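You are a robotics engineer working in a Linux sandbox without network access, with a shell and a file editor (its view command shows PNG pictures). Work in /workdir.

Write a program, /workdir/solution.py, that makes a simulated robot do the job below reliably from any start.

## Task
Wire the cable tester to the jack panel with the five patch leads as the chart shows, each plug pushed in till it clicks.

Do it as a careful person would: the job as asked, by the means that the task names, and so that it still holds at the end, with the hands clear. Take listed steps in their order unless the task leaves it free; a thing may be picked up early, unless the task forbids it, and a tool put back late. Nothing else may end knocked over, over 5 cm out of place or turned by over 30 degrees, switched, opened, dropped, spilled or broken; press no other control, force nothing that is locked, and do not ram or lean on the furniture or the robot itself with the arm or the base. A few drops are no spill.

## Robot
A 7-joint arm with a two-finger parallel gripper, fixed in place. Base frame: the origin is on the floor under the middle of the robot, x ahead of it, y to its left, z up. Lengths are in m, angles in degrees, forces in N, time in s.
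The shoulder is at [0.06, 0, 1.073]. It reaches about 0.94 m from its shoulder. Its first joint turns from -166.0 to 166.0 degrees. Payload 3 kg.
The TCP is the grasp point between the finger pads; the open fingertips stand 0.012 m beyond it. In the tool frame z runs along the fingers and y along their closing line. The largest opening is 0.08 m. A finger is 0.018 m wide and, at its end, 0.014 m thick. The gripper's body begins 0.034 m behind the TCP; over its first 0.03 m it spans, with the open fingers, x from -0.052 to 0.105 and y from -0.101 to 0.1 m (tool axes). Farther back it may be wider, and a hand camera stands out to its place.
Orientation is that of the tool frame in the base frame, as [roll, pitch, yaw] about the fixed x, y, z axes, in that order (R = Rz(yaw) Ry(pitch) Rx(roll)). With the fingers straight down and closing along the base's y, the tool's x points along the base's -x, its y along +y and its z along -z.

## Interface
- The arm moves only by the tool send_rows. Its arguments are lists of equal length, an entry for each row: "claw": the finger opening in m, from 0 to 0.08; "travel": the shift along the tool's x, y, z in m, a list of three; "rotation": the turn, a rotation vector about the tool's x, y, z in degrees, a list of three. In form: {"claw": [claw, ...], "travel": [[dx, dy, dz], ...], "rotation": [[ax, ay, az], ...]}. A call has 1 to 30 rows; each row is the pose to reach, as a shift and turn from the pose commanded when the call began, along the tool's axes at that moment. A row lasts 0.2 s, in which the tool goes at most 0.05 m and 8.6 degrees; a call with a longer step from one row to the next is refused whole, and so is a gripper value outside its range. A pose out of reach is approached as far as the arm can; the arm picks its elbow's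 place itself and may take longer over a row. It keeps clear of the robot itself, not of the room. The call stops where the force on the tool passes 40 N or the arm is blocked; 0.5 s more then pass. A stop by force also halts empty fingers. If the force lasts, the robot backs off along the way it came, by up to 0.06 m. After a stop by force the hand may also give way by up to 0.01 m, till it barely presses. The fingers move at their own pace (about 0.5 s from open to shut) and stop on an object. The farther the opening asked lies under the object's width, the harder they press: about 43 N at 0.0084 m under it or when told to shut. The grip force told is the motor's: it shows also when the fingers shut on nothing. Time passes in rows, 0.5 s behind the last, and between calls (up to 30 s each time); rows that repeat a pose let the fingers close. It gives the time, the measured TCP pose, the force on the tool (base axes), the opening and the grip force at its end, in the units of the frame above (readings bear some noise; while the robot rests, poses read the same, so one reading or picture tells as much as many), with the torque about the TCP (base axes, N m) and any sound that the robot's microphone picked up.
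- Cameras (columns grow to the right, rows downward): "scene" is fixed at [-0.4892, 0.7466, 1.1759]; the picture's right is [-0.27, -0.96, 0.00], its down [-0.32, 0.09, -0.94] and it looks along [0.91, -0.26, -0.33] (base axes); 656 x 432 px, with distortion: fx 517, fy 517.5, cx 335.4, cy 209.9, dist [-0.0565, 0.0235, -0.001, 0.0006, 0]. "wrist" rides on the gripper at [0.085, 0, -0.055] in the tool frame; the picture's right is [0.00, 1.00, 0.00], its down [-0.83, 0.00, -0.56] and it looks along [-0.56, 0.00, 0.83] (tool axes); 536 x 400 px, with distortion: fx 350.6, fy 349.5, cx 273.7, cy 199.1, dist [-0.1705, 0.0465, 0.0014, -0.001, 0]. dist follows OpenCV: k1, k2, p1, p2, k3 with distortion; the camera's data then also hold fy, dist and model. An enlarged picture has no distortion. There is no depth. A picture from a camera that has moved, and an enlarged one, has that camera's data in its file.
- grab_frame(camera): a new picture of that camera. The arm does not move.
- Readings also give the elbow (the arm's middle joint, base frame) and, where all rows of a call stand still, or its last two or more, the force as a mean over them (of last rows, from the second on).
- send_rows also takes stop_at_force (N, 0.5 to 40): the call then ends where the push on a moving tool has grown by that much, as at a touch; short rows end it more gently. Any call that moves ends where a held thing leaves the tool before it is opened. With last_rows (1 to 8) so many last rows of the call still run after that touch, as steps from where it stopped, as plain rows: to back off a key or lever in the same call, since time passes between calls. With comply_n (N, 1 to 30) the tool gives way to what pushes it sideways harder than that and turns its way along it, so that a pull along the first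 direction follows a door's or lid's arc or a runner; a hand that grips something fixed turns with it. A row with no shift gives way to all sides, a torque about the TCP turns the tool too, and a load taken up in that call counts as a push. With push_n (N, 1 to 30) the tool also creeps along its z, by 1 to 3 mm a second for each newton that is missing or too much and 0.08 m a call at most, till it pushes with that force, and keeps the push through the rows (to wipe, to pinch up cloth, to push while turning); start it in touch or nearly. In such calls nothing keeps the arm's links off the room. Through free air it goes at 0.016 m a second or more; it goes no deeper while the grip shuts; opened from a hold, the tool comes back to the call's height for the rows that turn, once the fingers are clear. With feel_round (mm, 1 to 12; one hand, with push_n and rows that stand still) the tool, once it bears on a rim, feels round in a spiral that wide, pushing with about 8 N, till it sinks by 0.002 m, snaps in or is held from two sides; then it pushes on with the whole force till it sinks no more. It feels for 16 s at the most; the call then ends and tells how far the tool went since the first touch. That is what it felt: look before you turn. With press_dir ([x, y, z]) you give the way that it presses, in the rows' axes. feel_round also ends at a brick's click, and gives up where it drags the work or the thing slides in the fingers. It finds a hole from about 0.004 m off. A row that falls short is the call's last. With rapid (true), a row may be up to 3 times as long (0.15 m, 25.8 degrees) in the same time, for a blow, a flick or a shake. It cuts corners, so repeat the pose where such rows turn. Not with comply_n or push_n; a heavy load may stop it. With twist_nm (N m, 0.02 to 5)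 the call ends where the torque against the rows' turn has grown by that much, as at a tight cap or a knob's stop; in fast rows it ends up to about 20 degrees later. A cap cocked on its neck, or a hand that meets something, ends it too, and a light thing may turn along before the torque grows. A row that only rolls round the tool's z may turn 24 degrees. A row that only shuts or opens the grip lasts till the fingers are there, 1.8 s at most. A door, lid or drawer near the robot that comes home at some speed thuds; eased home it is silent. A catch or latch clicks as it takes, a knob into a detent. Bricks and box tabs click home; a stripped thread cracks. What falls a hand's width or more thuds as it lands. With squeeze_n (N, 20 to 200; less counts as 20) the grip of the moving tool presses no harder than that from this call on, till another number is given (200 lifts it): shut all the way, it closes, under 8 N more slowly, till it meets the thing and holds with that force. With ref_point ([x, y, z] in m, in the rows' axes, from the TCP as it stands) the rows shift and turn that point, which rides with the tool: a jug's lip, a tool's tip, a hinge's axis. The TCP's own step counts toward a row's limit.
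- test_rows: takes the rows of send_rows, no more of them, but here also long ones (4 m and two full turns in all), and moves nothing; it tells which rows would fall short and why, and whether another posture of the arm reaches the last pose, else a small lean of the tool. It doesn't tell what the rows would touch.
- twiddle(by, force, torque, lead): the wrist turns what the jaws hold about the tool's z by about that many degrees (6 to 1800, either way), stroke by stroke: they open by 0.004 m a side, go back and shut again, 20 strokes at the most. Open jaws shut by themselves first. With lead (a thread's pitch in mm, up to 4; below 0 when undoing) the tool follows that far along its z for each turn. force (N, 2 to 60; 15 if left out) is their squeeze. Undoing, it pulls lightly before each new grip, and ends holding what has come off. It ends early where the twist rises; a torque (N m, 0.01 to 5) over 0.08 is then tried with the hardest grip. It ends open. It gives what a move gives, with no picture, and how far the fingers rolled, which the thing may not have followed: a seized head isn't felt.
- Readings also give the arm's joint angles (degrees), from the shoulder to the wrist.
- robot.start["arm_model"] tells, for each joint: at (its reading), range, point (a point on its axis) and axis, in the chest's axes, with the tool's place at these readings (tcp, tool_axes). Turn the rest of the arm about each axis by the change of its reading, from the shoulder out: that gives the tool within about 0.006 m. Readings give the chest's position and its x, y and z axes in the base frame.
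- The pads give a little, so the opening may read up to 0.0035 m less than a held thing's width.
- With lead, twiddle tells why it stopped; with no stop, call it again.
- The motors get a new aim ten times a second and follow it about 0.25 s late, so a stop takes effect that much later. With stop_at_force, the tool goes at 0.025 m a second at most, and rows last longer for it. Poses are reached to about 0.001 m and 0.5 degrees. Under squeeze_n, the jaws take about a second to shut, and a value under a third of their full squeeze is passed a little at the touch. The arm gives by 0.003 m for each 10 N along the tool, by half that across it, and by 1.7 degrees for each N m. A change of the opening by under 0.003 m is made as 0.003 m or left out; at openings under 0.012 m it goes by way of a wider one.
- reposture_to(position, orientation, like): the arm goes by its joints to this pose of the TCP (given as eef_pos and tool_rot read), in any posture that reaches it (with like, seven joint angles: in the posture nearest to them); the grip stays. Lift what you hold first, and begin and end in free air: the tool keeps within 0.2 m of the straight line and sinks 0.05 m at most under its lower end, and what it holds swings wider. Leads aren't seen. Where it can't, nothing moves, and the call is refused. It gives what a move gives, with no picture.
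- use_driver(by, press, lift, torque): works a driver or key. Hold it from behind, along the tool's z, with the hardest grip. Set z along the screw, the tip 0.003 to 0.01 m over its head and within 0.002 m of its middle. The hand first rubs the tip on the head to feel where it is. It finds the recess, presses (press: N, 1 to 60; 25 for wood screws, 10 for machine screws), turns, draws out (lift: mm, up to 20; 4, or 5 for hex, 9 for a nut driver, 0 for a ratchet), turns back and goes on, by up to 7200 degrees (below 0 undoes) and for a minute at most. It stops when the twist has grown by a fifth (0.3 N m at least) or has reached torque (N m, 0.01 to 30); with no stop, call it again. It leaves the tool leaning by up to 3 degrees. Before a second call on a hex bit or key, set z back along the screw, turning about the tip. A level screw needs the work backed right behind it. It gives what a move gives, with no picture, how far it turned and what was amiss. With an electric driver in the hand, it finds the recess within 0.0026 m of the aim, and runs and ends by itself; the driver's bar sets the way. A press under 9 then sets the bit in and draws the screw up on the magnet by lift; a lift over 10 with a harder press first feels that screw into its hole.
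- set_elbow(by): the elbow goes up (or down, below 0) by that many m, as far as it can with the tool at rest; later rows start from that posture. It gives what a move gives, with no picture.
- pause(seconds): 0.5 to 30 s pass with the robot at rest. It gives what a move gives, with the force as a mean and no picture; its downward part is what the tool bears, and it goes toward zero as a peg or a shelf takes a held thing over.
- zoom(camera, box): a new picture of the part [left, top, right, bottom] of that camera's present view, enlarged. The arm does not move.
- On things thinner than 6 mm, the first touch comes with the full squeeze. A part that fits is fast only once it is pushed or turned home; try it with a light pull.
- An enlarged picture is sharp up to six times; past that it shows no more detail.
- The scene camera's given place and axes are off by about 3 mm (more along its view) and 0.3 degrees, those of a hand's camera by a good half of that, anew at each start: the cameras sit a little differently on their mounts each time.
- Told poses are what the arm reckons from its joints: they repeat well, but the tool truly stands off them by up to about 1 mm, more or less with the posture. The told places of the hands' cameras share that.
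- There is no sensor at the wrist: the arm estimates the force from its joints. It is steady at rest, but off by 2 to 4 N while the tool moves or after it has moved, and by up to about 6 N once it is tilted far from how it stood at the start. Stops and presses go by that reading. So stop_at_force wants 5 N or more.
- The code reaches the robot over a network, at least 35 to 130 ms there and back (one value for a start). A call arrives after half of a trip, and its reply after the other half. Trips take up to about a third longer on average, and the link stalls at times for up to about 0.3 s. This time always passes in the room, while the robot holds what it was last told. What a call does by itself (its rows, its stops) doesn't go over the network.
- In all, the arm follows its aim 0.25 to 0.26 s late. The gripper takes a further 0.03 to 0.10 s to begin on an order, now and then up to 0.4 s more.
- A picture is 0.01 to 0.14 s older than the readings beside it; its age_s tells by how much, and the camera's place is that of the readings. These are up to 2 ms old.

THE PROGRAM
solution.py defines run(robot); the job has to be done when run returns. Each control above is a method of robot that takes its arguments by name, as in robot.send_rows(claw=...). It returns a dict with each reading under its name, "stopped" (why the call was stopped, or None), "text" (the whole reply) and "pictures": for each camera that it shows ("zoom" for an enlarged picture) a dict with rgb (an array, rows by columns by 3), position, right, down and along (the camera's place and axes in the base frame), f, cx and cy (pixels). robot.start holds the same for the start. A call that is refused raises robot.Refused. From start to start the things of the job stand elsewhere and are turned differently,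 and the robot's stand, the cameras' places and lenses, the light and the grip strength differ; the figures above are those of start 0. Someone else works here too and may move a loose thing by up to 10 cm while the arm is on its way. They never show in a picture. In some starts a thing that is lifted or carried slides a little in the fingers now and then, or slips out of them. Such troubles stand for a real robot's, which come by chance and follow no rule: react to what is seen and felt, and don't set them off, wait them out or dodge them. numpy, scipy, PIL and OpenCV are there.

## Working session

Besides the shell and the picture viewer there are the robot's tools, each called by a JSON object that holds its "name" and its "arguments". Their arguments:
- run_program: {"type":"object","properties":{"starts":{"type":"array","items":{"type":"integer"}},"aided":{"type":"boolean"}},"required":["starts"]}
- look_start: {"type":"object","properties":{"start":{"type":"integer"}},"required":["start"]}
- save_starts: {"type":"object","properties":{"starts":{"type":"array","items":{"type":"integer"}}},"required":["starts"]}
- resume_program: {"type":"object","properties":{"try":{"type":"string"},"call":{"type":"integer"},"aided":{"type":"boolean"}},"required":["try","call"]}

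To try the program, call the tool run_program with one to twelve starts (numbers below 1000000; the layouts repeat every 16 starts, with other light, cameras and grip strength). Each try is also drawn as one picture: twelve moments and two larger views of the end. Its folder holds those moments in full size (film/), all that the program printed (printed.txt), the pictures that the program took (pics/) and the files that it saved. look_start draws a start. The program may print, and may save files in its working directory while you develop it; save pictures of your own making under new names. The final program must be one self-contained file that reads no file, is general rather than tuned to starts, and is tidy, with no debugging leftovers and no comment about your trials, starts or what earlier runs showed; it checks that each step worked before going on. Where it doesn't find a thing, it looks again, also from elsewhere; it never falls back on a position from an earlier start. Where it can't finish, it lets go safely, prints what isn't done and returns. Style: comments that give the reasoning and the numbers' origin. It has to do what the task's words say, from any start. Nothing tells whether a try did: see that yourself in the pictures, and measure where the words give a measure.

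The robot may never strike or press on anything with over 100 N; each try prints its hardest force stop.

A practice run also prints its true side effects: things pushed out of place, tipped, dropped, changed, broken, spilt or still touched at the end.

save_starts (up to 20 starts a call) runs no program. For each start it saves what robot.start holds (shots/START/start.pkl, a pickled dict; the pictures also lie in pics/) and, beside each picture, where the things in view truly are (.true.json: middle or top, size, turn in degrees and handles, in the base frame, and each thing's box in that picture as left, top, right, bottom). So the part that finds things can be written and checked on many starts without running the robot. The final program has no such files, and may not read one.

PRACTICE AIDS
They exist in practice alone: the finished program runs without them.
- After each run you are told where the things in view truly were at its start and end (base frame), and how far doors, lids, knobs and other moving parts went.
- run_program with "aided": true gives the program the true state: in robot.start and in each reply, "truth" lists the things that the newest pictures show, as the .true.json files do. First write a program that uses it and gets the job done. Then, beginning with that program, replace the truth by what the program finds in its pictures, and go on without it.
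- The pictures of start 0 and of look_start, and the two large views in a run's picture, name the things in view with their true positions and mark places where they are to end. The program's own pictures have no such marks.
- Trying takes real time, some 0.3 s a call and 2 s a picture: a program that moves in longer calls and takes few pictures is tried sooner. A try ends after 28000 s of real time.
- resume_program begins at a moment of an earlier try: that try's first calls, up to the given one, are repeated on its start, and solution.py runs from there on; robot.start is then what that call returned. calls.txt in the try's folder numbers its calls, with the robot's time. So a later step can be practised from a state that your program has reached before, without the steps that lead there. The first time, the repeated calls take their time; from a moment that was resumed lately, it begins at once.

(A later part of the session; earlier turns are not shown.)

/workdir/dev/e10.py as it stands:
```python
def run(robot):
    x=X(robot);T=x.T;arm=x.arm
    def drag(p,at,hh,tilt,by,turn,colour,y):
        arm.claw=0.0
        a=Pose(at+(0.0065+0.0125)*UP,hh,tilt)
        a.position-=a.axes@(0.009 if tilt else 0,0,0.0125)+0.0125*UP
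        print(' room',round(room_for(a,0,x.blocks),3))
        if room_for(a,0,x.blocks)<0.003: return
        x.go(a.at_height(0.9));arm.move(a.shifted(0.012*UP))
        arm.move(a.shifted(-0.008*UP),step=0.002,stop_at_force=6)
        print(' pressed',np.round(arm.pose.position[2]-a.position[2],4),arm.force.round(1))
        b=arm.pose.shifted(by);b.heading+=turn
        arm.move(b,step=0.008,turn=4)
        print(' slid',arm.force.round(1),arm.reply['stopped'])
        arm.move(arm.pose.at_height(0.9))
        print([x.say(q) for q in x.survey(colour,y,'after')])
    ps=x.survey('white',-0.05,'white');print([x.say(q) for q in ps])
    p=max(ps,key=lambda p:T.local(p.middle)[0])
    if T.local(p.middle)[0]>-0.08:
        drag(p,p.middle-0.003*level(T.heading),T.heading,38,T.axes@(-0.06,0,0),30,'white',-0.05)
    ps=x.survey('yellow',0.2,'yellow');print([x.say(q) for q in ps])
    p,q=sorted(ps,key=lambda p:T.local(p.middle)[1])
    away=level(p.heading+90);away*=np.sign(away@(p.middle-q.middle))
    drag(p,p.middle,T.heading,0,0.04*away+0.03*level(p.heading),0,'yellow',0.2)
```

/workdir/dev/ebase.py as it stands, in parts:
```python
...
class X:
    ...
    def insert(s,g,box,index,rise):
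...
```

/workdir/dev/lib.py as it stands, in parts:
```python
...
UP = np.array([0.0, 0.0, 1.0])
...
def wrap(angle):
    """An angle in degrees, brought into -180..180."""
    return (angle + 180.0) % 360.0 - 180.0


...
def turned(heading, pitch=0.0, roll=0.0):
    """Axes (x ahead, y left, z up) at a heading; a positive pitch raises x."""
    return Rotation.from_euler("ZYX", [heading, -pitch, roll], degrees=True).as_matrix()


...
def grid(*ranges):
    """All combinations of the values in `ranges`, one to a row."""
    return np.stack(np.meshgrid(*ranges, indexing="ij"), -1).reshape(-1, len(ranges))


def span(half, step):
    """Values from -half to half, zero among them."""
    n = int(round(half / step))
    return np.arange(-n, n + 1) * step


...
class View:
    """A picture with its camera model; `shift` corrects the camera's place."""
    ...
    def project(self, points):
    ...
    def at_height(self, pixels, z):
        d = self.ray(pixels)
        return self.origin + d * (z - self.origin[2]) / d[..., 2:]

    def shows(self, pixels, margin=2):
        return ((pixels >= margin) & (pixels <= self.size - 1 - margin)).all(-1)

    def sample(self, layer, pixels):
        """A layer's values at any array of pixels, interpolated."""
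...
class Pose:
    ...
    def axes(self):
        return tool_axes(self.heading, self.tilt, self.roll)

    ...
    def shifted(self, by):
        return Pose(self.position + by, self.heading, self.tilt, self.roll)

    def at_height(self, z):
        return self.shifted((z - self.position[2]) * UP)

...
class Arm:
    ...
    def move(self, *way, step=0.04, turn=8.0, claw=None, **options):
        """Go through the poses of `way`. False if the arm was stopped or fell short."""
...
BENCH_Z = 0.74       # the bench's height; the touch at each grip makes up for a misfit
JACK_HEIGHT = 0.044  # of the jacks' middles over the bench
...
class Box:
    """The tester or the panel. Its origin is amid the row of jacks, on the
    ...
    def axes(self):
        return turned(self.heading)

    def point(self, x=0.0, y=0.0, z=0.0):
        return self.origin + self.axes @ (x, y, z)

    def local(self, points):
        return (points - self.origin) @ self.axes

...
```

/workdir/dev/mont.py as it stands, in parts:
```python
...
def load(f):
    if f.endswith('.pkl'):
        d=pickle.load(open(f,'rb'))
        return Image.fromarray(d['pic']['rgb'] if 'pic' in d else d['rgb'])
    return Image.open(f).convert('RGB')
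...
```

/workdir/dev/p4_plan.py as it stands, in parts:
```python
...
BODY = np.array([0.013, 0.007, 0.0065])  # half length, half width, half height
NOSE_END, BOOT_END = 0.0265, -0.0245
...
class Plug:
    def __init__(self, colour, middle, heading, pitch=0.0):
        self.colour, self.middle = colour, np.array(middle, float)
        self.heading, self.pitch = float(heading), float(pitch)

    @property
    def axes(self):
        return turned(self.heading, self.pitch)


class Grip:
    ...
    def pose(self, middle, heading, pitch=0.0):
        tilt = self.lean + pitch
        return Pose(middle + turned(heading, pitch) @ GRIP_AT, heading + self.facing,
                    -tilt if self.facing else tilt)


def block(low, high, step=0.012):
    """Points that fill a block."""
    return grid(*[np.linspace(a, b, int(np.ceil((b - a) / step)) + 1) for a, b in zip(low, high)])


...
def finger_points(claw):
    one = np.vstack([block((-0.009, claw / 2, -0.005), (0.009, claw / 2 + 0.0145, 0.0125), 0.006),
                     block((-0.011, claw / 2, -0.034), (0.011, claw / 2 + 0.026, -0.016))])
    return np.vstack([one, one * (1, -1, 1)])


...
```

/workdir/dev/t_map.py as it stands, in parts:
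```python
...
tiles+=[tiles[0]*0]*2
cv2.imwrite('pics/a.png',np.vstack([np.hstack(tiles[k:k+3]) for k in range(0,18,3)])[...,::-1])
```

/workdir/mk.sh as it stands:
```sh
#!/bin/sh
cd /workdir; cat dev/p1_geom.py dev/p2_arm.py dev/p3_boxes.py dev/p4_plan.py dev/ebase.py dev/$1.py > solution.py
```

{"name": "run_program", "arguments": {"starts": [13,14], "aided": true}}

```text
start 13: the program ran to its end; ended at 17 s after 15 calls; force stops 0; side effects: none; picture: runs/018_start13/film.png
truly, at the start (base frame, m): red patch lead middle [0.224, 0.561, 0.743]; red patch plug middle [0.148, 0.453, 0.746], turned 136.0 degrees; red patch plug middle [0.115, 0.485, 0.746], turned 133.0 degrees; yellow patch lead middle [0.316, 0.565, 0.744]; yellow patch plug middle [0.274, 0.435, 0.746], turned 156.0 degrees; yellow patch plug middle [0.264, 0.456, 0.746], turned 169.0 degrees; white patch lead middle [0.327, 0.233, 0.743]; white patch plug middle [0.435, 0.154, 0.746], turned -138.0 degrees; white patch plug middle [0.394, 0.117, 0.746], turned -138.0 degrees; blue patch lead middle [0.634, 0.073, 0.744]; blue patch plug middle [0.582, 0.034, 0.746], turned 175.0 degrees; blue patch plug middle [0.526, 0.038, 0.746], turned 175.0 degrees; grey patch lead middle [0.88, 0.114, 0.743]; grey patch plug middle [0.889, -0.019, 0.746], turned 172.0 degrees; grey patch plug middle [0.834, -0.011, 0.746], turned 172.0 degrees
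truly, at the end (base frame, m): red patch lead middle [0.224, 0.561, 0.743]; red patch plug middle [0.148, 0.453, 0.746], turned 136.0 degrees; red patch plug middle [0.115, 0.485, 0.746], turned 133.0 degrees; yellow patch lead middle [0.316, 0.565, 0.744]; yellow patch plug middle [0.274, 0.435, 0.746], turned 156.0 degrees; yellow patch plug middle [0.264, 0.456, 0.746], turned 169.0 degrees; white patch lead middle [0.327, 0.233, 0.743]; white patch plug middle [0.435, 0.154, 0.746], turned -138.0 degrees; white patch plug middle [0.394, 0.117, 0.746], turned -138.0 degrees; blue patch lead middle [0.634, 0.073, 0.744]; blue patch plug middle [0.582, 0.034, 0.746], turned 175.0 degrees; blue patch plug middle [0.526, 0.038, 0.746], turned 175.0 degrees; grey patch lead middle [0.88, 0.114, 0.743]; grey patch plug middle [0.889, -0.019, 0.746], turned 172.0 degrees; grey patch plug middle [0.834, -0.011, 0.746], turned 172.0 degrees
['[-112 -140  -37] h-93 t90 z[0.74, 0.753]', '[-167 -137  -37] h-93 t90 z[0.74, 0.753]']
['[-26 172 -37] h-159 t90 z[0.74, 0.753]', '[-19 194 -37] h-146 t90 z[0.74, 0.753]']
 room 0.0

start 14: the program ran to its end; ended at 42 s after 32 calls; force stops 0; side effects: none; picture: runs/018_start14/film.png
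truly, at the start (base frame, m): red patch lead middle [0.601, 0.381, 0.743]; red patch plug middle [0.51, 0.283, 0.746], turned 125.0 degrees; red patch plug middle [0.478, 0.329, 0.746], turned 125.0 degrees; yellow patch lead middle [0.58, 0.196, 0.743]; yellow patch plug middle [0.459, 0.142, 0.746], turned 102.0 degrees; yellow patch plug middle [0.447, 0.197, 0.746], turned 102.0 degrees; white patch lead middle [0.473, -0.169, 0.743]; white patch plug middle [0.495, -0.301, 0.746], turned 178.0 degrees; white patch plug middle [0.439, -0.299, 0.746], turned 178.0 degrees; blue patch lead middle [0.629, -0.37, 0.743]; blue patch plug middle [0.534, -0.455, 0.746], turned 128.0 degrees; blue patch plug middle [0.499, -0.411, 0.746], turned 128.0 degrees; grey patch lead middle [0.53, -0.558, 0.743]; grey patch plug middle [0.403, -0.516, 0.746], turned 60.0 degrees; grey patch plug middle [0.431, -0.468, 0.746], turned 60.0 degrees
truly, at the end (base frame, m): red patch lead middle [0.601, 0.381, 0.743]; red patch plug middle [0.51, 0.283, 0.746], turned 125.0 degrees; red patch plug middle [0.478, 0.329, 0.746], turned 125.0 degrees; yellow patch lead middle [0.58, 0.196, 0.743]; yellow patch plug middle [0.458, 0.141, 0.746], turned 102.0 degrees; yellow patch plug middle [0.447, 0.197, 0.746], turned 102.0 degrees; white patch lead middle [0.472, -0.17, 0.743]; white patch plug middle [0.495, -0.301, 0.746], turned 178.0 degrees; white patch plug middle [0.437, -0.299, 0.746], turned 177.0 degrees; blue patch lead middle [0.629, -0.37, 0.743]; blue patch plug middle [0.534, -0.455, 0.746], turned 128.0 degrees; blue patch plug middle [0.499, -0.411, 0.746], turned 128.0 degrees; grey patch lead middle [0.53, -0.558, 0.743]; grey patch plug middle [0.403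, -0.516, 0.746], turned 60.0 degrees; grey patch plug middle [0.431, -0.468, 0.746], turned 60.0 degrees
['[ -35 -292  -38] h-92 t90 z[0.74, 0.753]', '[ -91 -290  -38] h-92 t90 z[0.74, 0.753]']
 room 0.008
 pressed 0.0002 [-0.9  2.   1.7]
 slid [0.4 0.7 0.1] None
  reposture from [-43, -42, 33, 154, 21, 70, -19]
['[ -35 -292  -38] h-92 t90 z[0.74, 0.753]', '[ -93 -290  -38] h-93 t90 z[0.74, 0.753]']
['[-69 151 -38] h-168 t90 z[0.74, 0.753]', '[-81 206 -38] h-168 t90 z[0.74, 0.753]']
 room 0.036
 pressed 0.0 [-0.5  0.6  0.9]
 slid [ 2.1  1.7 -0.6] None
['[-70 150 -38] h-168 t90 z[0.74, 0.753]', '[-81 206 -38] h-168 t90 z[0.74, 0.753]']
```

```bash
cd /workdir && python - <<'EOF'
s=open('dev/e10.py').read()
s=s.replace("""        b=arm.pose.shifted(by);b.heading+=turn
        arm.move(b,step=0.008,turn=4)""","""        c=arm.pose.shifted(-0.0025*UP);b=c.shifted(by);b.heading+=turn
        arm.move(c);print(' f',arm.force.round(1));arm.move(b,step=0.008,turn=4)""")
s=s.replace("drag(p,p.middle,T.heading,0,","drag(p,p.middle,T.heading-55,0,")
open('dev/e10.py','w').write(s)
EOF
./mk.sh e10
```

```text
(no output)
```

{"name": "run_program", "arguments": {"starts": [13,14], "aided": true}}

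```text
start 13: the program ran to its end; ended at 29 s after 23 calls; force stops 1, the hardest at 300 N; side effects: none; picture: runs/019_start13/film.png
truly, at the start (base frame, m): red patch lead middle [0.224, 0.561, 0.743]; red patch plug middle [0.148, 0.453, 0.746], turned 136.0 degrees; red patch plug middle [0.115, 0.485, 0.746], turned 133.0 degrees; yellow patch lead middle [0.316, 0.565, 0.744]; yellow patch plug middle [0.274, 0.435, 0.746], turned 156.0 degrees; yellow patch plug middle [0.264, 0.456, 0.746], turned 169.0 degrees; white patch lead middle [0.327, 0.233, 0.743]; white patch plug middle [0.435, 0.154, 0.746], turned -138.0 degrees; white patch plug middle [0.394, 0.117, 0.746], turned -138.0 degrees; blue patch lead middle [0.634, 0.073, 0.744]; blue patch plug middle [0.582, 0.034, 0.746], turned 175.0 degrees; blue patch plug middle [0.526, 0.038, 0.746], turned 175.0 degrees; grey patch lead middle [0.88, 0.114, 0.743]; grey patch plug middle [0.889, -0.019, 0.746], turned 172.0 degrees; grey patch plug middle [0.834, -0.011, 0.746], turned 172.0 degrees
truly, at the end (base frame, m): red patch lead middle [0.224, 0.561, 0.743]; red patch plug middle [0.148, 0.453, 0.746], turned 136.0 degrees; red patch plug middle [0.115, 0.485, 0.746], turned 133.0 degrees; yellow patch lead middle [0.321, 0.587, 0.743]; yellow patch plug middle [0.255, 0.493, 0.747], turned 130.0 degrees; yellow patch plug middle [0.264, 0.461, 0.747], turned 160.0 degrees; white patch lead middle [0.327, 0.233, 0.743]; white patch plug middle [0.435, 0.154, 0.746], turned -138.0 degrees; white patch plug middle [0.394, 0.117, 0.746], turned -138.0 degrees; blue patch lead middle [0.634, 0.073, 0.744]; blue patch plug middle [0.582, 0.034, 0.746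], turned 175.0 degrees; blue patch plug middle [0.526, 0.038, 0.746], turned 175.0 degrees; grey patch lead middle [0.88, 0.114, 0.743]; grey patch plug middle [0.889, -0.019, 0.746], turned 172.0 degrees; grey patch plug middle [0.834, -0.011, 0.746], turned 172.0 degrees
['[-112 -140  -37] h-93 t90 z[0.74, 0.753]', '[-167 -137  -37] h-93 t90 z[0.74, 0.753]']
['[-26 172 -37] h-159 t90 z[0.74, 0.753]', '[-19 194 -37] h-146 t90 z[0.74, 0.753]']
 room 0.021
 pressed 0.0 [ 0.4 -2.4  4.8]
 f [ 0.2 -2.8  9. ]
 slid [-0.3 -0.5 -1.2] stopped in row 7: the force on the tool passed its limit at 300 N (the readings are from after the stop); the commanded pose is now the measured one
['[  1 226 -36] h175 t88 z[0.739, 0.754]', '[-15 198 -36] h-155 t90 z[0.74, 0.753]']

start 14: the program ran to its end; ended at 46 s after 34 calls; force stops 2, the hardest at 63 N; side effects: none; picture: runs/019_start14/film.png
truly, at the start (base frame, m): red patch lead middle [0.601, 0.381, 0.743]; red patch plug middle [0.51, 0.283, 0.746], turned 125.0 degrees; red patch plug middle [0.478, 0.329, 0.746], turned 125.0 degrees; yellow patch lead middle [0.58, 0.196, 0.743]; yellow patch plug middle [0.459, 0.142, 0.746], turned 102.0 degrees; yellow patch plug middle [0.447, 0.197, 0.746], turned 102.0 degrees; white patch lead middle [0.473, -0.169, 0.743]; white patch plug middle [0.495, -0.301, 0.746], turned 178.0 degrees; white patch plug middle [0.439, -0.299, 0.746], turned 178.0 degrees; blue patch lead middle [0.629, -0.37, 0.743]; blue patch plug middle [0.534, -0.455, 0.746], turned 128.0 degrees; blue patch plug middle [0.499, -0.411, 0.746], turned 128.0 degrees; grey patch lead middle [0.53, -0.558, 0.743]; grey patch plug middle [0.403, -0.516, 0.746], turned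 60.0 degrees; grey patch plug middle [0.431, -0.468, 0.746], turned 60.0 degrees
truly, at the end (base frame, m): red patch lead middle [0.601, 0.381, 0.743]; red patch plug middle [0.51, 0.283, 0.746], turned 125.0 degrees; red patch plug middle [0.478, 0.329, 0.746], turned 125.0 degrees; yellow patch lead middle [0.577, 0.184, 0.743]; yellow patch plug middle [0.453, 0.114, 0.746], turned 110.0 degrees; yellow patch plug middle [0.447, 0.197, 0.746], turned 102.0 degrees; white patch lead middle [0.466, -0.17, 0.743]; white patch plug middle [0.492, -0.301, 0.746], turned 177.0 degrees; white patch plug middle [0.414, -0.299, 0.746], turned 172.0 degrees; blue patch lead middle [0.629, -0.37, 0.743]; blue patch plug middle [0.534, -0.455, 0.746], turned 128.0 degrees; blue patch plug middle [0.499, -0.411, 0.746], turned 128.0 degrees; grey patch lead middle [0.53, -0.558, 0.743]; grey patch plug middle [0.403, -0.516, 0.746], turned 60.0 degrees; grey patch plug middle [0.431, -0.468, 0.746], turned 60.0 degrees
['[ -35 -292  -38] h-92 t90 z[0.74, 0.753]', '[ -91 -290  -38] h-92 t90 z[0.74, 0.753]']
 room 0.008
 pressed 0.0002 [-0.2  1.2  0.1]
 f [0.  1.6 3.5]
 slid [3.6 2.6 6.9] None
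  reposture from [-42, -42, 32, 154, 21, 69, -18]
['[ -38 -292  -38] h-93 t90 z[0.74, 0.753]', '[-116 -290  -38] h-98 t90 z[0.74, 0.753]']
['[-68 150 -38] h-168 t90 z[0.74, 0.753]', '[-80 206 -38] h-168 t90 z[0.74, 0.753]']
 room 0.029
 pressed 0.0002 [ 0.7 -0.3  1. ]
 f [-2.3 -1.2 10.7]
 slid [-2.6 -0.1  7.7] stopped in row 7: the force on the tool passed its limit at 63 N (the readings are from after the stop); the commanded pose is now the measured one
['[-75 123 -38] h-160 t90 z[0.74, 0.753]', '[-80 206 -38] h-168 t90 z[0.74, 0.753]']
```

```bash
cd /workdir
cat > dev/p5_see.py <<'EOF'


# ---------------------------------------------------- leads in the pictures

UNSEEN, MAT, OTHER, RED, YELLOW, BLUE, WHITE, GREY = range(8)
NAMES = {RED: "red", YELLOW: "yellow", BLUE: "blue", WHITE: "white", GREY: "grey"}
# In the green channel a grey plug is 1.3 to 1.4 times as bright as the mat
# round it, whatever the light, and a white one 1.6 times or more.
WHITE_OVER_MAT = 1.5


def classify(colour):
    """A label for each pixel, and its brightness against the mat nearby."""
    hue, saturation, value = cv2.split(cv2.cvtColor(colour / 255, cv2.COLOR_RGB2HSV))
    labels = np.full(hue.shape, OTHER, np.uint8)
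    lit = value > 0.08
    labels[lit & (hue > 120) & (hue < 188) & (saturation > 0.36)] = MAT
    labels[lit & (np.abs(wrap(hue)) < 16) & (saturation > 0.4)] = RED
    labels[lit & (hue > 33) & (hue < 75) & (saturation > 0.42)] = YELLOW
    labels[lit & (hue > 197) & (hue < 245) & (saturation > 0.42)] = BLUE
    mat = cv2.erode((labels == MAT).astype(np.float32), np.ones((3, 3)))
    # The floor is green too, but far darker than the mat.
    green = colour[..., 1]
    mat *= green > 0.6 * np.percentile(green[mat > 0], 75) if mat.any() else 0
    nearby = lambda layer: cv2.blur(cv2.blur(layer, (41, 41)), (41, 41)) + 1e-6
    ratio = green * nearby(mat) / nearby(mat * green + 1e-3)
    pale = (labels == OTHER) & (saturation <= 0.4) & (ratio > 0.7)
    labels[pale] = np.where(cv2.dilate(ratio, np.ones((3, 3))) > WHITE_OVER_MAT, WHITE, GREY)[pale]
    return labels, ratio


def cover(layer, pixels, value):
    """Paint the convex hull of the pixels."""
    hull = cv2.convexHull(np.round(16 * np.clip(pixels, -2000, 2000)).astype(np.int32))
    cv2.fillConvexPoly(layer, hull, value, shift=4)


def tube(x, radius):
    turns = np.linspace(0, 2 * np.pi, 8, endpoint=False)
    return np.c_[np.full(8, x), radius * np.cos(turns), radius * np.sin(turns)]


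# The convex parts of a plug: body (its edges are rounded), boot, the first of the cord.
PLASTIC = [grid([-0.0127, 0.0127], [-0.0067, 0.0067], [-0.006, 0.006]),
           np.vstack([tube(-0.013, 0.005), tube(BOOT_END, 0.003)]),
           np.vstack([tube(BOOT_END, 0.002), tube(BOOT_END - 0.006, 0.002)])]
NOSE = grid([0.013, NOSE_END], [-0.0058, 0.0058], [-0.004, 0.004])
CELL = 0.00075  # m to a cell of the patches in which plugs are matched
STENCIL = 48    # cells from a stencil's middle to its rim


def stencil(heading, slope, pale):
    """Weights that give 1 for a plug's colour on its silhouette and not round it.

    The silhouette is cast, along a line of sight with this slope, on the level
    of the plug's axis. The nose is a mirror, so for a pale plug it says nothing.
    """
    def cast(parts):
        layer = np.zeros((2 * STENCIL + 1,) * 2, np.uint8)
        for part in parts:
            points = part @ turned(heading).T
            cover(layer, (points[:, :2] - slope * points[:, 2:]) / CELL + STENCIL, 1)
        return layer

    plastic, whole = cast(PLASTIC), cast(PLASTIC + [NOSE])
    cord = cast([np.vstack([tube(BOOT_END, 0.002), tube(BOOT_END - 0.012, 0.0035)])])
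    round_it = cv2.dilate(whole, cv2.getStructuringElement(cv2.MORPH_ELLIPSE, (11, 11)))
    round_it[((whole if pale else plastic) | cord) > 0] = 0
    return np.float32(plastic / plastic.sum() - round_it / round_it.sum())


class Sight:
    """A picture of the bench with a label for each pixel; what hides the
    bench (the `hulls`, each a set of points) is left out."""

    def __init__(self, view, hulls):
        self.view = view
        self.labels, self.ratio = classify(view.colour)
        for points in hulls:
            cover(self.labels, view.project(points), UNSEEN)

    def labels_at(self, points):
        pixels = self.view.project(points)
        column, row = np.moveaxis(np.clip(pixels + 0.5, 0, self.view.size - 1).astype(int), -1, 0)
        return np.where(self.view.shows(pixels, 0), self.labels[row, column], UNSEEN)

    def slope_to(self, point):
        ray = point - self.view.origin
        return ray[:2] / ray[2]

    def layer(self, colour):
        """1 where the picture has this colour; white and grey count as one."""
        return np.float32(self.labels >= WHITE if colour >= WHITE else self.labels == colour)

    def match(self, colour, near, headings, reach):
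        """The plug that fits best within `reach` of a point, with its score."""
        cells = int(reach / CELL) + STENCIL
        patch = near + grid(*[np.arange(-cells, cells + 1) * CELL] * 2, [0.0])[:, (1, 0, 2)]
        shown = self.view.sample(self.layer(colour), self.view.project(patch))
        shown = shown.reshape(2 * cells + 1, -1)
        scores = np.array([cv2.matchTemplate(shown, stencil(h, self.slope_to(near), colour >= WHITE),
                                             cv2.TM_CCORR) for h in headings])
        k, row, column = np.unravel_index(scores.argmax(), scores.shape)
        shift = (np.array([column, row]) - cells + STENCIL) * CELL
        return Plug(colour, near + np.r_[shift, 0.0], headings[k]), scores.max()

    def plugs(self):
        """All plugs that lie on the bench in this picture, each with its score."""
        view, found = self.view, []
        for colour in (RED, YELLOW, BLUE, WHITE):
            # A plug is where its colour is much thicker than a cord.
            thick = cv2.distanceTransform(np.uint8(self.layer(colour)), cv2.DIST_L2, 5)
            rows, columns = np.nonzero((thick > 2) & (thick == cv2.dilate(thick, np.ones((5, 5)))))
            pixels = np.c_[columns, rows][view.ray(np.c_[columns, rows])[:, 2] < -0.3] \
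                if len(rows) else []
            tried = []
            for pixel in sorted(pixels, key=lambda p: -thick[p[1], p[0]]):
                place = view.at_height(pixel, BENCH_Z + BODY[2])
                radius = thick[pixel[1], pixel[0]] * (place - view.origin) @ view.axes[2] / view.focal[0]
                if not 0.0045 < radius < 0.016 or any(np.linalg.norm(place - t) < 0.012 for t in tried):
                    continue
                tried.append(place)
                plug, score = self.match(colour, place, np.arange(0, 360, 15.0), 0.016)
                if score > 0.45:
                    found.append(self.match(colour, plug.middle, plug.heading + span(12, 3), 0.003))
        return [(self.named(plug), score) for plug, score in found if score > 0.5]

    def named(self, plug):
        """Tell a white plug from a grey one."""
        if plug.colour >= WHITE:
            top = plug.middle + grid(span(0.008, 0.002), span(0.003, 0.0015), [0.005]) @ plug.axes.T
            ratio = np.median(self.view.sample(self.ratio, self.view.project(top)))
            plug.colour = WHITE if ratio > WHITE_OVER_MAT else GREY
        return plug
EOF
cat > lib.sh <<'EOF'
#!/bin/sh
cd /workdir; cat dev/p[1-9]_*.py > dev/lib.py
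EOF
chmod +x lib.sh; ./lib.sh
cat > dev/t_plug.py <<'EOF'
import sys,pickle,glob,time;sys.path.insert(0,'dev')
from lib import *
np.set_printoptions(linewidth=200,suppress=True,precision=2)
runs=sorted(glob.glob('runs/009*')+glob.glob('runs/01[01]*'),key=lambda r:int(r.split('start')[1])%16)
E=[];t0=time.time()
for r in runs:
    d=pickle.load(open(r+'/L3.pkl','rb'));T=Box('t',5,.101,.1,.062);T.origin,T.heading=d['origin'],d['heading']
    d=pickle.load(open(r+'/L4.pkl','rb'));P=Box('t',6,.113,.05,.049);P.origin,P.heading=d['origin'],d['heading']
    got=set();allp=set()
    for o in ('O0','O1','O2'):
        d=pickle.load(open(r+f'/{o}.pkl','rb'));v=View(d)
        f=finger_points(0.08);n=len(f)//2
        hulls=[B.origin+block((0,-B.half_width,-0.044),(B.depth,B.half_width,B.top),0.05)@B.axes.T for B in (T,P)]+[d['tcp']+p@d['axes'].T for p in (f[:n],f[n:])]
        s=Sight(v,hulls)
        tr=[t for t in d['truth'] if t['name'].endswith('plug')]
        for t in tr: allp.add((t['name'],tuple(np.round(t['centre'],2))))
        for p,sc in s.plugs():
            t=min(tr,key=lambda t:np.linalg.norm(t['centre']-p.middle)) if tr else None
            e=turned(t['yaw']+90).T@(p.middle-t['centre'])*1000+(1,0,0) if t else np.ones(3)*99
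            if np.linalg.norm(e)>8 or t['name'].split()[0]!=NAMES[p.colour] or abs(wrap(p.heading-t['yaw']-90))>15:
                print(r[5:],o,'FALSE',NAMES[p.colour],round(sc,2),T.local(p.middle)[:2],v.project(p.middle).round(),e.round(),t and round(wrap(p.heading-t['yaw']-90)))
            else:
                E.append([e[0],e[1],wrap(p.heading-t['yaw']-90),sc,p.colour]);got.add((t['name'],tuple(np.round(t['centre'],2))))
    if allp-got: print(r,'MISSED',allp-got)
E=np.array(E)
for c in NAMES:
    e=E[E[:,4]==c];print(NAMES[c],len(e),'mean',e.mean(0)[:4],'sd',e.std(0)[:4],'max',abs(e).max(0)[:3],'min score',np.sort(e[:,3])[:4])
print(time.time()-t0)
EOF
python dev/t_plug.py 2>&1 | tail -50
```

```text
011_start13 O2 FALSE grey 0.52 [-0.18 -0.7 ] [ 96. 237.] [285. -15.   0.] -10
011_start13 O2 FALSE white 0.73 [-0.15 -0.29] [331.  -9.] [19. -8.  0.] 86
011_start13 O2 FALSE grey 0.64 [ 0.03 -0.37] [394. 159.] [-66. 108.   0.] -37
011_start13 O2 FALSE grey 0.64 [ 0.03 -0.37] [393. 159.] [-66. 108.   0.] -37
011_start30 O0 FALSE red 0.58 [-0.07  0.76] [511. 325.] [-225. -363.    0.] 136
011_start30 O0 FALSE red 0.59 [-0.06  0.82] [524. 337.] [-261. -405.    0.] 115
011_start30 O0 FALSE red 0.67 [-0.07  0.74] [505. 319.] [-210. -346.    0.] 85
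011_start30 O0 FALSE red 0.58 [-0.07  0.76] [511. 325.] [-225. -363.    0.] 136
011_start30 O0 FALSE white 0.56 [-0.18  0.46] [449. 181.] [  43. -177.    0.] -20
011_start30 O0 FALSE grey 0.52 [-0.18  0.51] [473. 200.] [  17. -215.    0.] -50
011_start30 O0 FALSE grey 0.52 [-0.18  0.51] [472. 201.] [  16. -215.    0.] -50
011_start30 O0 FALSE white 0.53 [-0.19  0.45] [449. 173.] [  54. -174.    0.] -134
011_start30 O0 FALSE white 0.56 [-0.18  0.46] [450. 181.] [  43. -177.    0.] -20
011_start30 O0 FALSE grey 0.51 [-0.19  0.65] [535. 247.] [ -61. -338.    0.] 112
011_start30 O0 FALSE grey 0.56 [0.05 0.11] [104. 182.] [-109.   59.    0.] -9
011_start30 O0 FALSE grey 0.56 [0.05 0.11] [104. 181.] [-108.   59.    0.] -9
011_start30 O1 FALSE yellow 0.73 [0.06 0.24] [543. 198.] [-32.  80.   0.] 55
011_start30 O1 FALSE grey 0.59 [-0.1  -0.47] [ -3. 219.] [-5.  9.  0.] -90
011_start30 O1 FALSE white 0.77 [-0.03 -0.3 ] [126. 233.] [5. 2. 0.] 179
011_start30 O2 FALSE grey 0.57 [-0.19 -0.7 ] [ 90. 235.] [-46. 199.   0.] 15
011_start30 O2 FALSE white 0.53 [-0.2 -0.7] [ 88. 229.] [-37. 197.   0.] 129
011_start30 O2 FALSE grey 0.57 [-0.19 -0.7 ] [ 90. 235.] [-46. 199.   0.] 15
011_start30 O2 FALSE grey 0.5 [-0.18 -0.7 ] [ 96. 236.] [-51. 192.   0.] 54
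011_start31 O0 FALSE grey 0.54 [-0.19  0.46] [452. 175.] [ 127. -192.    0.] 31
011_start31 O0 FALSE grey 0.56 [-0.19  0.51] [477. 194.] [ 140. -240.    0.] -2
011_start31 O0 FALSE grey 0.56 [-0.19  0.51] [477. 194.] [ 140. -239.    0.] -2
011_start31 O0 FALSE grey 0.54 [-0.19  0.46] [452. 175.] [ 126. -192.    0.] 31
011_start31 O0 FALSE grey 0.54 [-0.18  0.46] [449. 173.] [ 124. -188.    0.] -8
011_start31 O0 FALSE white 0.51 [-0.19  0.45] [449. 169.] [ 127. -183.    0.] -56
011_start31 O0 FALSE grey 0.52 [-0.19  0.52] [484. 194.] [ 148. -245.    0.] 118
011_start31 O0 FALSE grey 0.51 [0.51 0.05] [  6. 352.] [-487. -127.    0.] 10
011_start31 O0 FALSE grey 0.61 [0.51 0.32] [134. 401.] [-348. -350.    0.] 76
011_start31 O0 FALSE grey 0.5 [0.56 0.03] [ -6. 360.] [-537. -134.    0.] -17
011_start31 O1 FALSE white 0.64 [0.39 0.04] [408. 382.] [-393.  -57.    0.] -152
011_start31 O1 FALSE white 0.7 [ 0.16 -0.71] [ -5. 357.] [-326.  209.    0.] -88
011_start31 O1 FALSE grey 0.59 [0.42 0.04] [408. 390.] [-417.  -72.    0.] -158
011_start31 O2 FALSE white 0.57 [-0.19 -0.7 ] [ 88. 241.] [ 15. 217.   0.] -4
011_start31 O2 FALSE white 0.51 [-0.19 -0.69] [ 88. 234.] [ 21. 208.   0.] 83
011_start31 O2 FALSE white 0.55 [-0.2  -0.69] [ 86. 234.] [ 23. 211.   0.] 107
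011_start31 O2 FALSE grey 0.6 [ 0.5  -0.41] [533. 341.] [-493.  253.    0.] 51
011_start31 O2 FALSE white 0.52 [-0.18 -0.7 ] [ 93. 242.] [  9. 214.   0.] 35
011_start31 O2 FALSE white 0.57 [-0.19 -0.7 ] [ 88. 241.] [ 15. 217.   0.] -4
011_start31 O2 FALSE grey 0.62 [ 0.03 -0.37] [392. 162.] [-68.  48.   0.] 165
011_start31 O2 FALSE grey 0.62 [ 0.03 -0.37] [391. 162.] [-67.  47.   0.] -15
red 45 mean [-1.13  1.07 -0.51  0.88] sd [1.64 1.27 1.67 0.05] max [5.99 5.29 5.  ] min score [0.71 0.71 0.83 0.83]
yellow 71 mean [-1.32  0.71 -0.25  0.87] sd [1.49 1.19 1.48 0.05] max [5.5  3.62 5.  ] min score [0.7  0.74 0.74 0.74]
blue 73 mean [-0.2   0.15  0.88  0.88] sd [1.48 1.27 1.51 0.05] max [4.24 4.1  5.  ] min score [0.69 0.69 0.7  0.7 ]
white 94 mean [-0.25 -0.5   0.83  0.84] sd [1.81 0.9  1.31 0.05] max [6.98 2.38 3.  ] min score [0.69 0.71 0.71 0.72]
grey 61 mean [-0.37  0.59  1.44  0.87] sd [1.1  1.21 1.98 0.07] max [2.77 3.94 8.  ] min score [0.65 0.65 0.66 0.67]
127.04596090316772
```

```bash
cd /workdir && python - <<'EOF'
s=open('dev/p5_see.py').read()
a=s.index("    def plugs(self):");b=s.index("    def named(self, plug):")
s=s[:a]+'''    def thick_spots(self, colour):
        """Places on the bench where the colour is far thicker than a cord."""
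        view, spots = self.view, []
        thick = cv2.distanceTransform(np.uint8(self.layer(colour)), cv2.DIST_L2, 5)
        peaks = np.argwhere((thick > 2) & (thick == cv2.dilate(thick, np.ones((5, 5)))))
        for row, column in sorted(peaks, key=lambda p: -thick[tuple(p)]):
            place = view.at_height((column, row), BENCH_Z + BODY[2])
            radius = thick[row, column] * (place - view.origin) @ view.axes[2] / view.focal[0]
            if 0.0045 < radius < 0.016 and all(np.linalg.norm(place - s) > 0.012 for s in spots):
                spots.append(place)
        return spots

    def plug_near(self, colour, place):
        """The plug at a thick spot, or None."""
        plug = self.match(colour, place, np.arange(0, 360, 15.0), 0.016)
        plug = self.match(colour, plug.middle, plug.heading + span(12, 2), 0.003)
        # Half a plug may fit the wrong way round, so all of it has to show.
        ends = plug.middle + grid([-0.032, 0.0, 0.032], [-0.005, 0.005], [0.0]) @ plug.axes.T
        if plug.score < LEAST_SCORE or (self.labels_at(ends) == UNSEEN).any():
            return None
        if colour >= WHITE:
            top = plug.middle + grid(span(0.008, 0.002), span(0.003, 0.0015), [0.005]) @ plug.axes.T
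            ratio = np.median(self.view.sample(self.ratio, self.view.project(top)))
            plug.colour = WHITE if ratio > WHITE_OVER_MAT else GREY
        return plug

    def plugs(self, wanted):
        """The plugs in this picture at places for which `wanted` holds."""
        found = [self.plug_near(colour, place) for colour in (RED, YELLOW, BLUE, WHITE)
                 for place in self.thick_spots(colour) if wanted(place)]
        return [plug for plug in found if plug]


class Plan:
    """The bench from above, in the tester's axes, out of several sights."""

    STEP = 0.002

    def __init__(self, tester, sights):
        self.tester = tester
        xs, ys = np.arange(-0.3, 0.3, self.STEP), np.arange(-0.85, 0.65, self.STEP)
        self.corner = np.array([xs[0], ys[0]])
        points = tester.origin + grid(xs, ys, [0.003 - JACK_HEIGHT]) @ tester.axes.T
        labels, best = np.zeros(len(points), np.uint8), np.full(len(points), np.inf)
        for sight in sights:
            shown = sight.labels_at(points)
            away = np.linalg.norm((points - sight.view.origin)[:, :2], axis=1)
            take = (shown != UNSEEN) & (away < best)
            labels[take], best[take] = shown[take], away[take]
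        self.labels = labels.reshape(len(xs), len(ys))
        # The mat ends at the first whole row or column of something else: the rim.
        def mat_between(values, strip, low, high):
            share = (strip == MAT).sum(1) / np.maximum((strip != UNSEEN).sum(1), 1)
            rim = values[share < 0.25]
            return (rim[rim < low].max(initial=values[0]), rim[rim > high].min(initial=values[-1]))

        self.front = mat_between(xs, self.labels[:, np.abs(ys + 0.12) < 0.4], -0.08, 0.0)[0]
        self.ends = mat_between(ys, self.labels[(xs > self.front) & (xs < 0.1)].T, -0.42, 0.16)

    def inside(self, points):
        """How far points lie inside the mat's front and ends."""
        x, y, _ = np.moveaxis(self.tester.local(points), -1, 0)
        return np.minimum(x - self.front, np.minimum(y - self.ends[0], self.ends[1] - y))

    def at(self, layer, points):
        cells = np.round((self.tester.local(points)[..., :2] - self.corner) / self.STEP).astype(int)
        return layer[tuple(np.moveaxis(np.clip(cells, 0, np.array(layer.shape) - 1), -1, 0))]

    def room(self, own):
        """For each cell, how far it is to a lead other than the one of this colour."""
        others = (self.labels >= RED) & (self.labels != own)
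        # The rim is as pale as a lead; lone cells are fringes of the lead itself.
        others[:int((self.front + 0.008 - self.corner[0]) / self.STEP)] = False
        others &= ~ndimage.binary_dilation(self.labels == own, iterations=2)
        return ndimage.distance_transform_edt(~others) * self.STEP


def distinct(plugs):
    """The best of each plug's sightings, best first."""
    kept = []
    for plug in sorted(plugs, key=lambda p: -p.score):
        if all(np.linalg.norm(plug.middle - k.middle) > 0.012 for k in kept):
            kept.append(plug)
    return kept
'''
s=s.replace('''        return Plug(colour, near + np.r_[shift, 0.0], headings[k]), scores.max()''','''        return Plug(colour, near + np.r_[shift, 0.0], headings[k], scores.max())''')
s=s.replace('''"""The plug that fits best within `reach` of a point, with its score."""''','''"""The plug that fits best within `reach` of a point."""''')
s=s.replace('''STENCIL = 48    # cells from a stencil's middle to its rim
''','''STENCIL = 48    # cells from a stencil's middle to its rim
LEAST_SCORE = 0.6  # a clear plug gives 0.8 to 0.9, a shapeless blot about 0.5
''')
open('dev/p5_see.py','w').write(s)
s=open('dev/p4_plan.py').read()
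s=s.replace('''    def __init__(self, colour, middle, heading, pitch=0.0):
        self.colour, self.middle = colour, np.array(middle, float)
        self.heading, self.pitch = float(heading), float(pitch)

    @property
    def axes(self):
        return turned(self.heading, self.pitch)
''','''    def __init__(self, colour, middle, heading, score=1.0):
        self.colour, self.middle = colour, np.array(middle, float)
        self.heading, self.score = float(heading), score

    @property
    def axes(self):
        return turned(self.heading)
''')
open('dev/p4_plan.py','w').write(s)
EOF
./lib.sh
cat > dev/t_plug.py <<'EOF'
import sys,pickle,glob,time;sys.path.insert(0,'dev')
from lib import *
np.set_printoptions(linewidth=200,suppress=True,precision=3)
runs=sorted(glob.glob('runs/009*')+glob.glob('runs/01[01]*'),key=lambda r:int(r.split('start')[1])%16)
E=[];t0=time.time();tiles=[]
PAL=np.array([(0,0,0),(20,90,60),(90,60,90),(255,0,0),(255,255,0),(0,80,255),(255,255,255),(140,140,140)],np.uint8)
for r in runs:
    d=pickle.load(open(r+'/L3.pkl','rb'));T=Box('t',5,.101,.1,.062);T.origin,T.heading=d['origin'],d['heading']
    d=pickle.load(open(r+'/L4.pkl','rb'));P=Box('t',6,.113,.05,.049);P.origin,P.heading=d['origin'],d['heading']
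    S=[];tr={}
    for o in ('O0','O1','O2'):
        d=pickle.load(open(r+f'/{o}.pkl','rb'));v=View(d)
        f=finger_points(0.08);n=len(f)//2
        hulls=[B.origin+block((0,-B.half_width,-0.044),(B.depth,B.half_width,B.top),0.05)@B.axes.T for B in (T,P)]+[d['tcp']+p@d['axes'].T for p in (f[:n],f[n:])]
        hulls+=[B.origin+block((B.depth/2-0.016,-B.half_width-0.02,-0.044),(B.depth/2+0.016,B.half_width+0.02,-0.04),0.05)@B.axes.T for B in (T,P)]
        S.append(Sight(v,hulls))
        for t in d['truth']:
            if t['name'].endswith('plug') and all(np.linalg.norm(np.subtract(t['centre'],k))>0.005 for k in tr): tr[tuple(t['centre'])]=t
    plan=Plan(T,S);tiles.append(PAL[plan.labels][::-1,::-1][:,60:-40])
    def wanted(p):
        l=T.local(p);return plan.inside(p)>-0.012 and l[0]<(0.1 if -0.42<l[1]<0.16 else 0.28)
    ps=distinct([p for s in S for p in s.plugs(wanted)])
    tr=list(tr.values());got=set()
    for p in ps:
        t=min(tr,key=lambda t:np.linalg.norm(t['centre']-p.middle))
        e=turned(t['yaw']+90).T@(p.middle-t['centre'])*1000+(1,0,0)
        if np.linalg.norm(e)>8 or t['name'].split()[0]!=NAMES[p.colour] or abs(wrap(p.heading-t['yaw']-90))>15:
            print(r[5:],'FALSE',NAMES[p.colour],round(p.score,2),T.local(p.middle)[:2],e.round(),t and round(wrap(p.heading-t['yaw']-90)))
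        else:
            E.append([e[0],e[1],wrap(p.heading-t['yaw']-90),p.score,p.colour]);got.add(id(t))
    for t in tr:
        if id(t) not in got: print(r,'MISSED',t['name'],T.local(np.array(t['centre'])))
    if len(tr)!=10 or abs(plan.front+0.18)>0.006 or abs(plan.ends[0]+0.69)>0.01 or abs(plan.ends[1]-0.445)>0.01: print(r,len(tr),plan.front,plan.ends)
E=np.array(E)
for c in NAMES:
    e=E[E[:,4]==c];print(NAMES[c],len(e),'mean',e.mean(0)[:4],'sd',e.std(0)[:4],'max',abs(e).max(0)[:3],'min score',np.sort(e[:,3])[:4])
print(time.time()-t0)
cv2.imwrite('pics/a.png',np.vstack([np.hstack([tiles[k] for k in ks]) for ks in ((0,4),(12,14),(6,13))])[...,::-1])
EOF
python dev/t_plug.py 2>&1 | tail -40
```

```text
010_start1 FALSE grey 0.77 [-0.045 -0.563] [-2.  1.  0.] -174
runs/010_start1 MISSED grey patch plug [-0.048 -0.562 -0.038]
010_start18 FALSE white 0.91 [-0.123 -0.522] [ 0. -1.  0.] 0
runs/010_start18 MISSED grey patch plug [-0.123 -0.523 -0.038]
010_start5 FALSE grey 0.81 [-0.109 -0.45 ] [2. 1. 0.] -180
runs/010_start5 MISSED grey patch plug [-0.109 -0.449 -0.037]
runs/011_start27 MISSED red patch plug [-0.135  0.228 -0.038]
runs/011_start27 10 -0.17999999999999988 (np.float64(-0.6899999999999998), np.float64(0.17400000000000093))
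runs/011_start12 MISSED grey patch plug [-0.11  -0.583 -0.038]
runs/011_start12 MISSED grey patch plug [-0.094 -0.529 -0.038]
runs/011_start12 10 -0.17999999999999988 (np.float64(-0.4379999999999996), np.float64(0.44400000000000117))
runs/011_start13 10 -0.17999999999999988 (np.float64(-0.6879999999999998), np.float64(0.32000000000000106))
red 31 mean [-1.619  0.578 -0.742  0.884] sd [1.456 0.809 1.294 0.034] max [5.296 2.216 3.   ] min score [0.826 0.826 0.834 0.839]
yellow 32 mean [-0.899  0.757 -0.438  0.891] sd [1.131 1.271 1.171 0.033] max [3.086 3.499 3.   ] min score [0.745 0.822 0.848 0.878]
blue 32 mean [-0.436  0.114  0.656  0.901] sd [1.113 0.9   1.314 0.017] max [3.604 2.547 5.   ] min score [0.865 0.867 0.872 0.874]
white 32 mean [-0.434 -0.547  0.781  0.845] sd [1.599 0.946 1.023 0.046] max [5.546 2.286 3.   ] min score [0.717 0.726 0.76  0.77 ]
grey 27 mean [-0.517  0.289  1.259  0.894] sd [1.149 0.985 0.966 0.035] max [2.859 2.386 4.   ] min score [0.787 0.815 0.827 0.832]
97.10566878318787
```

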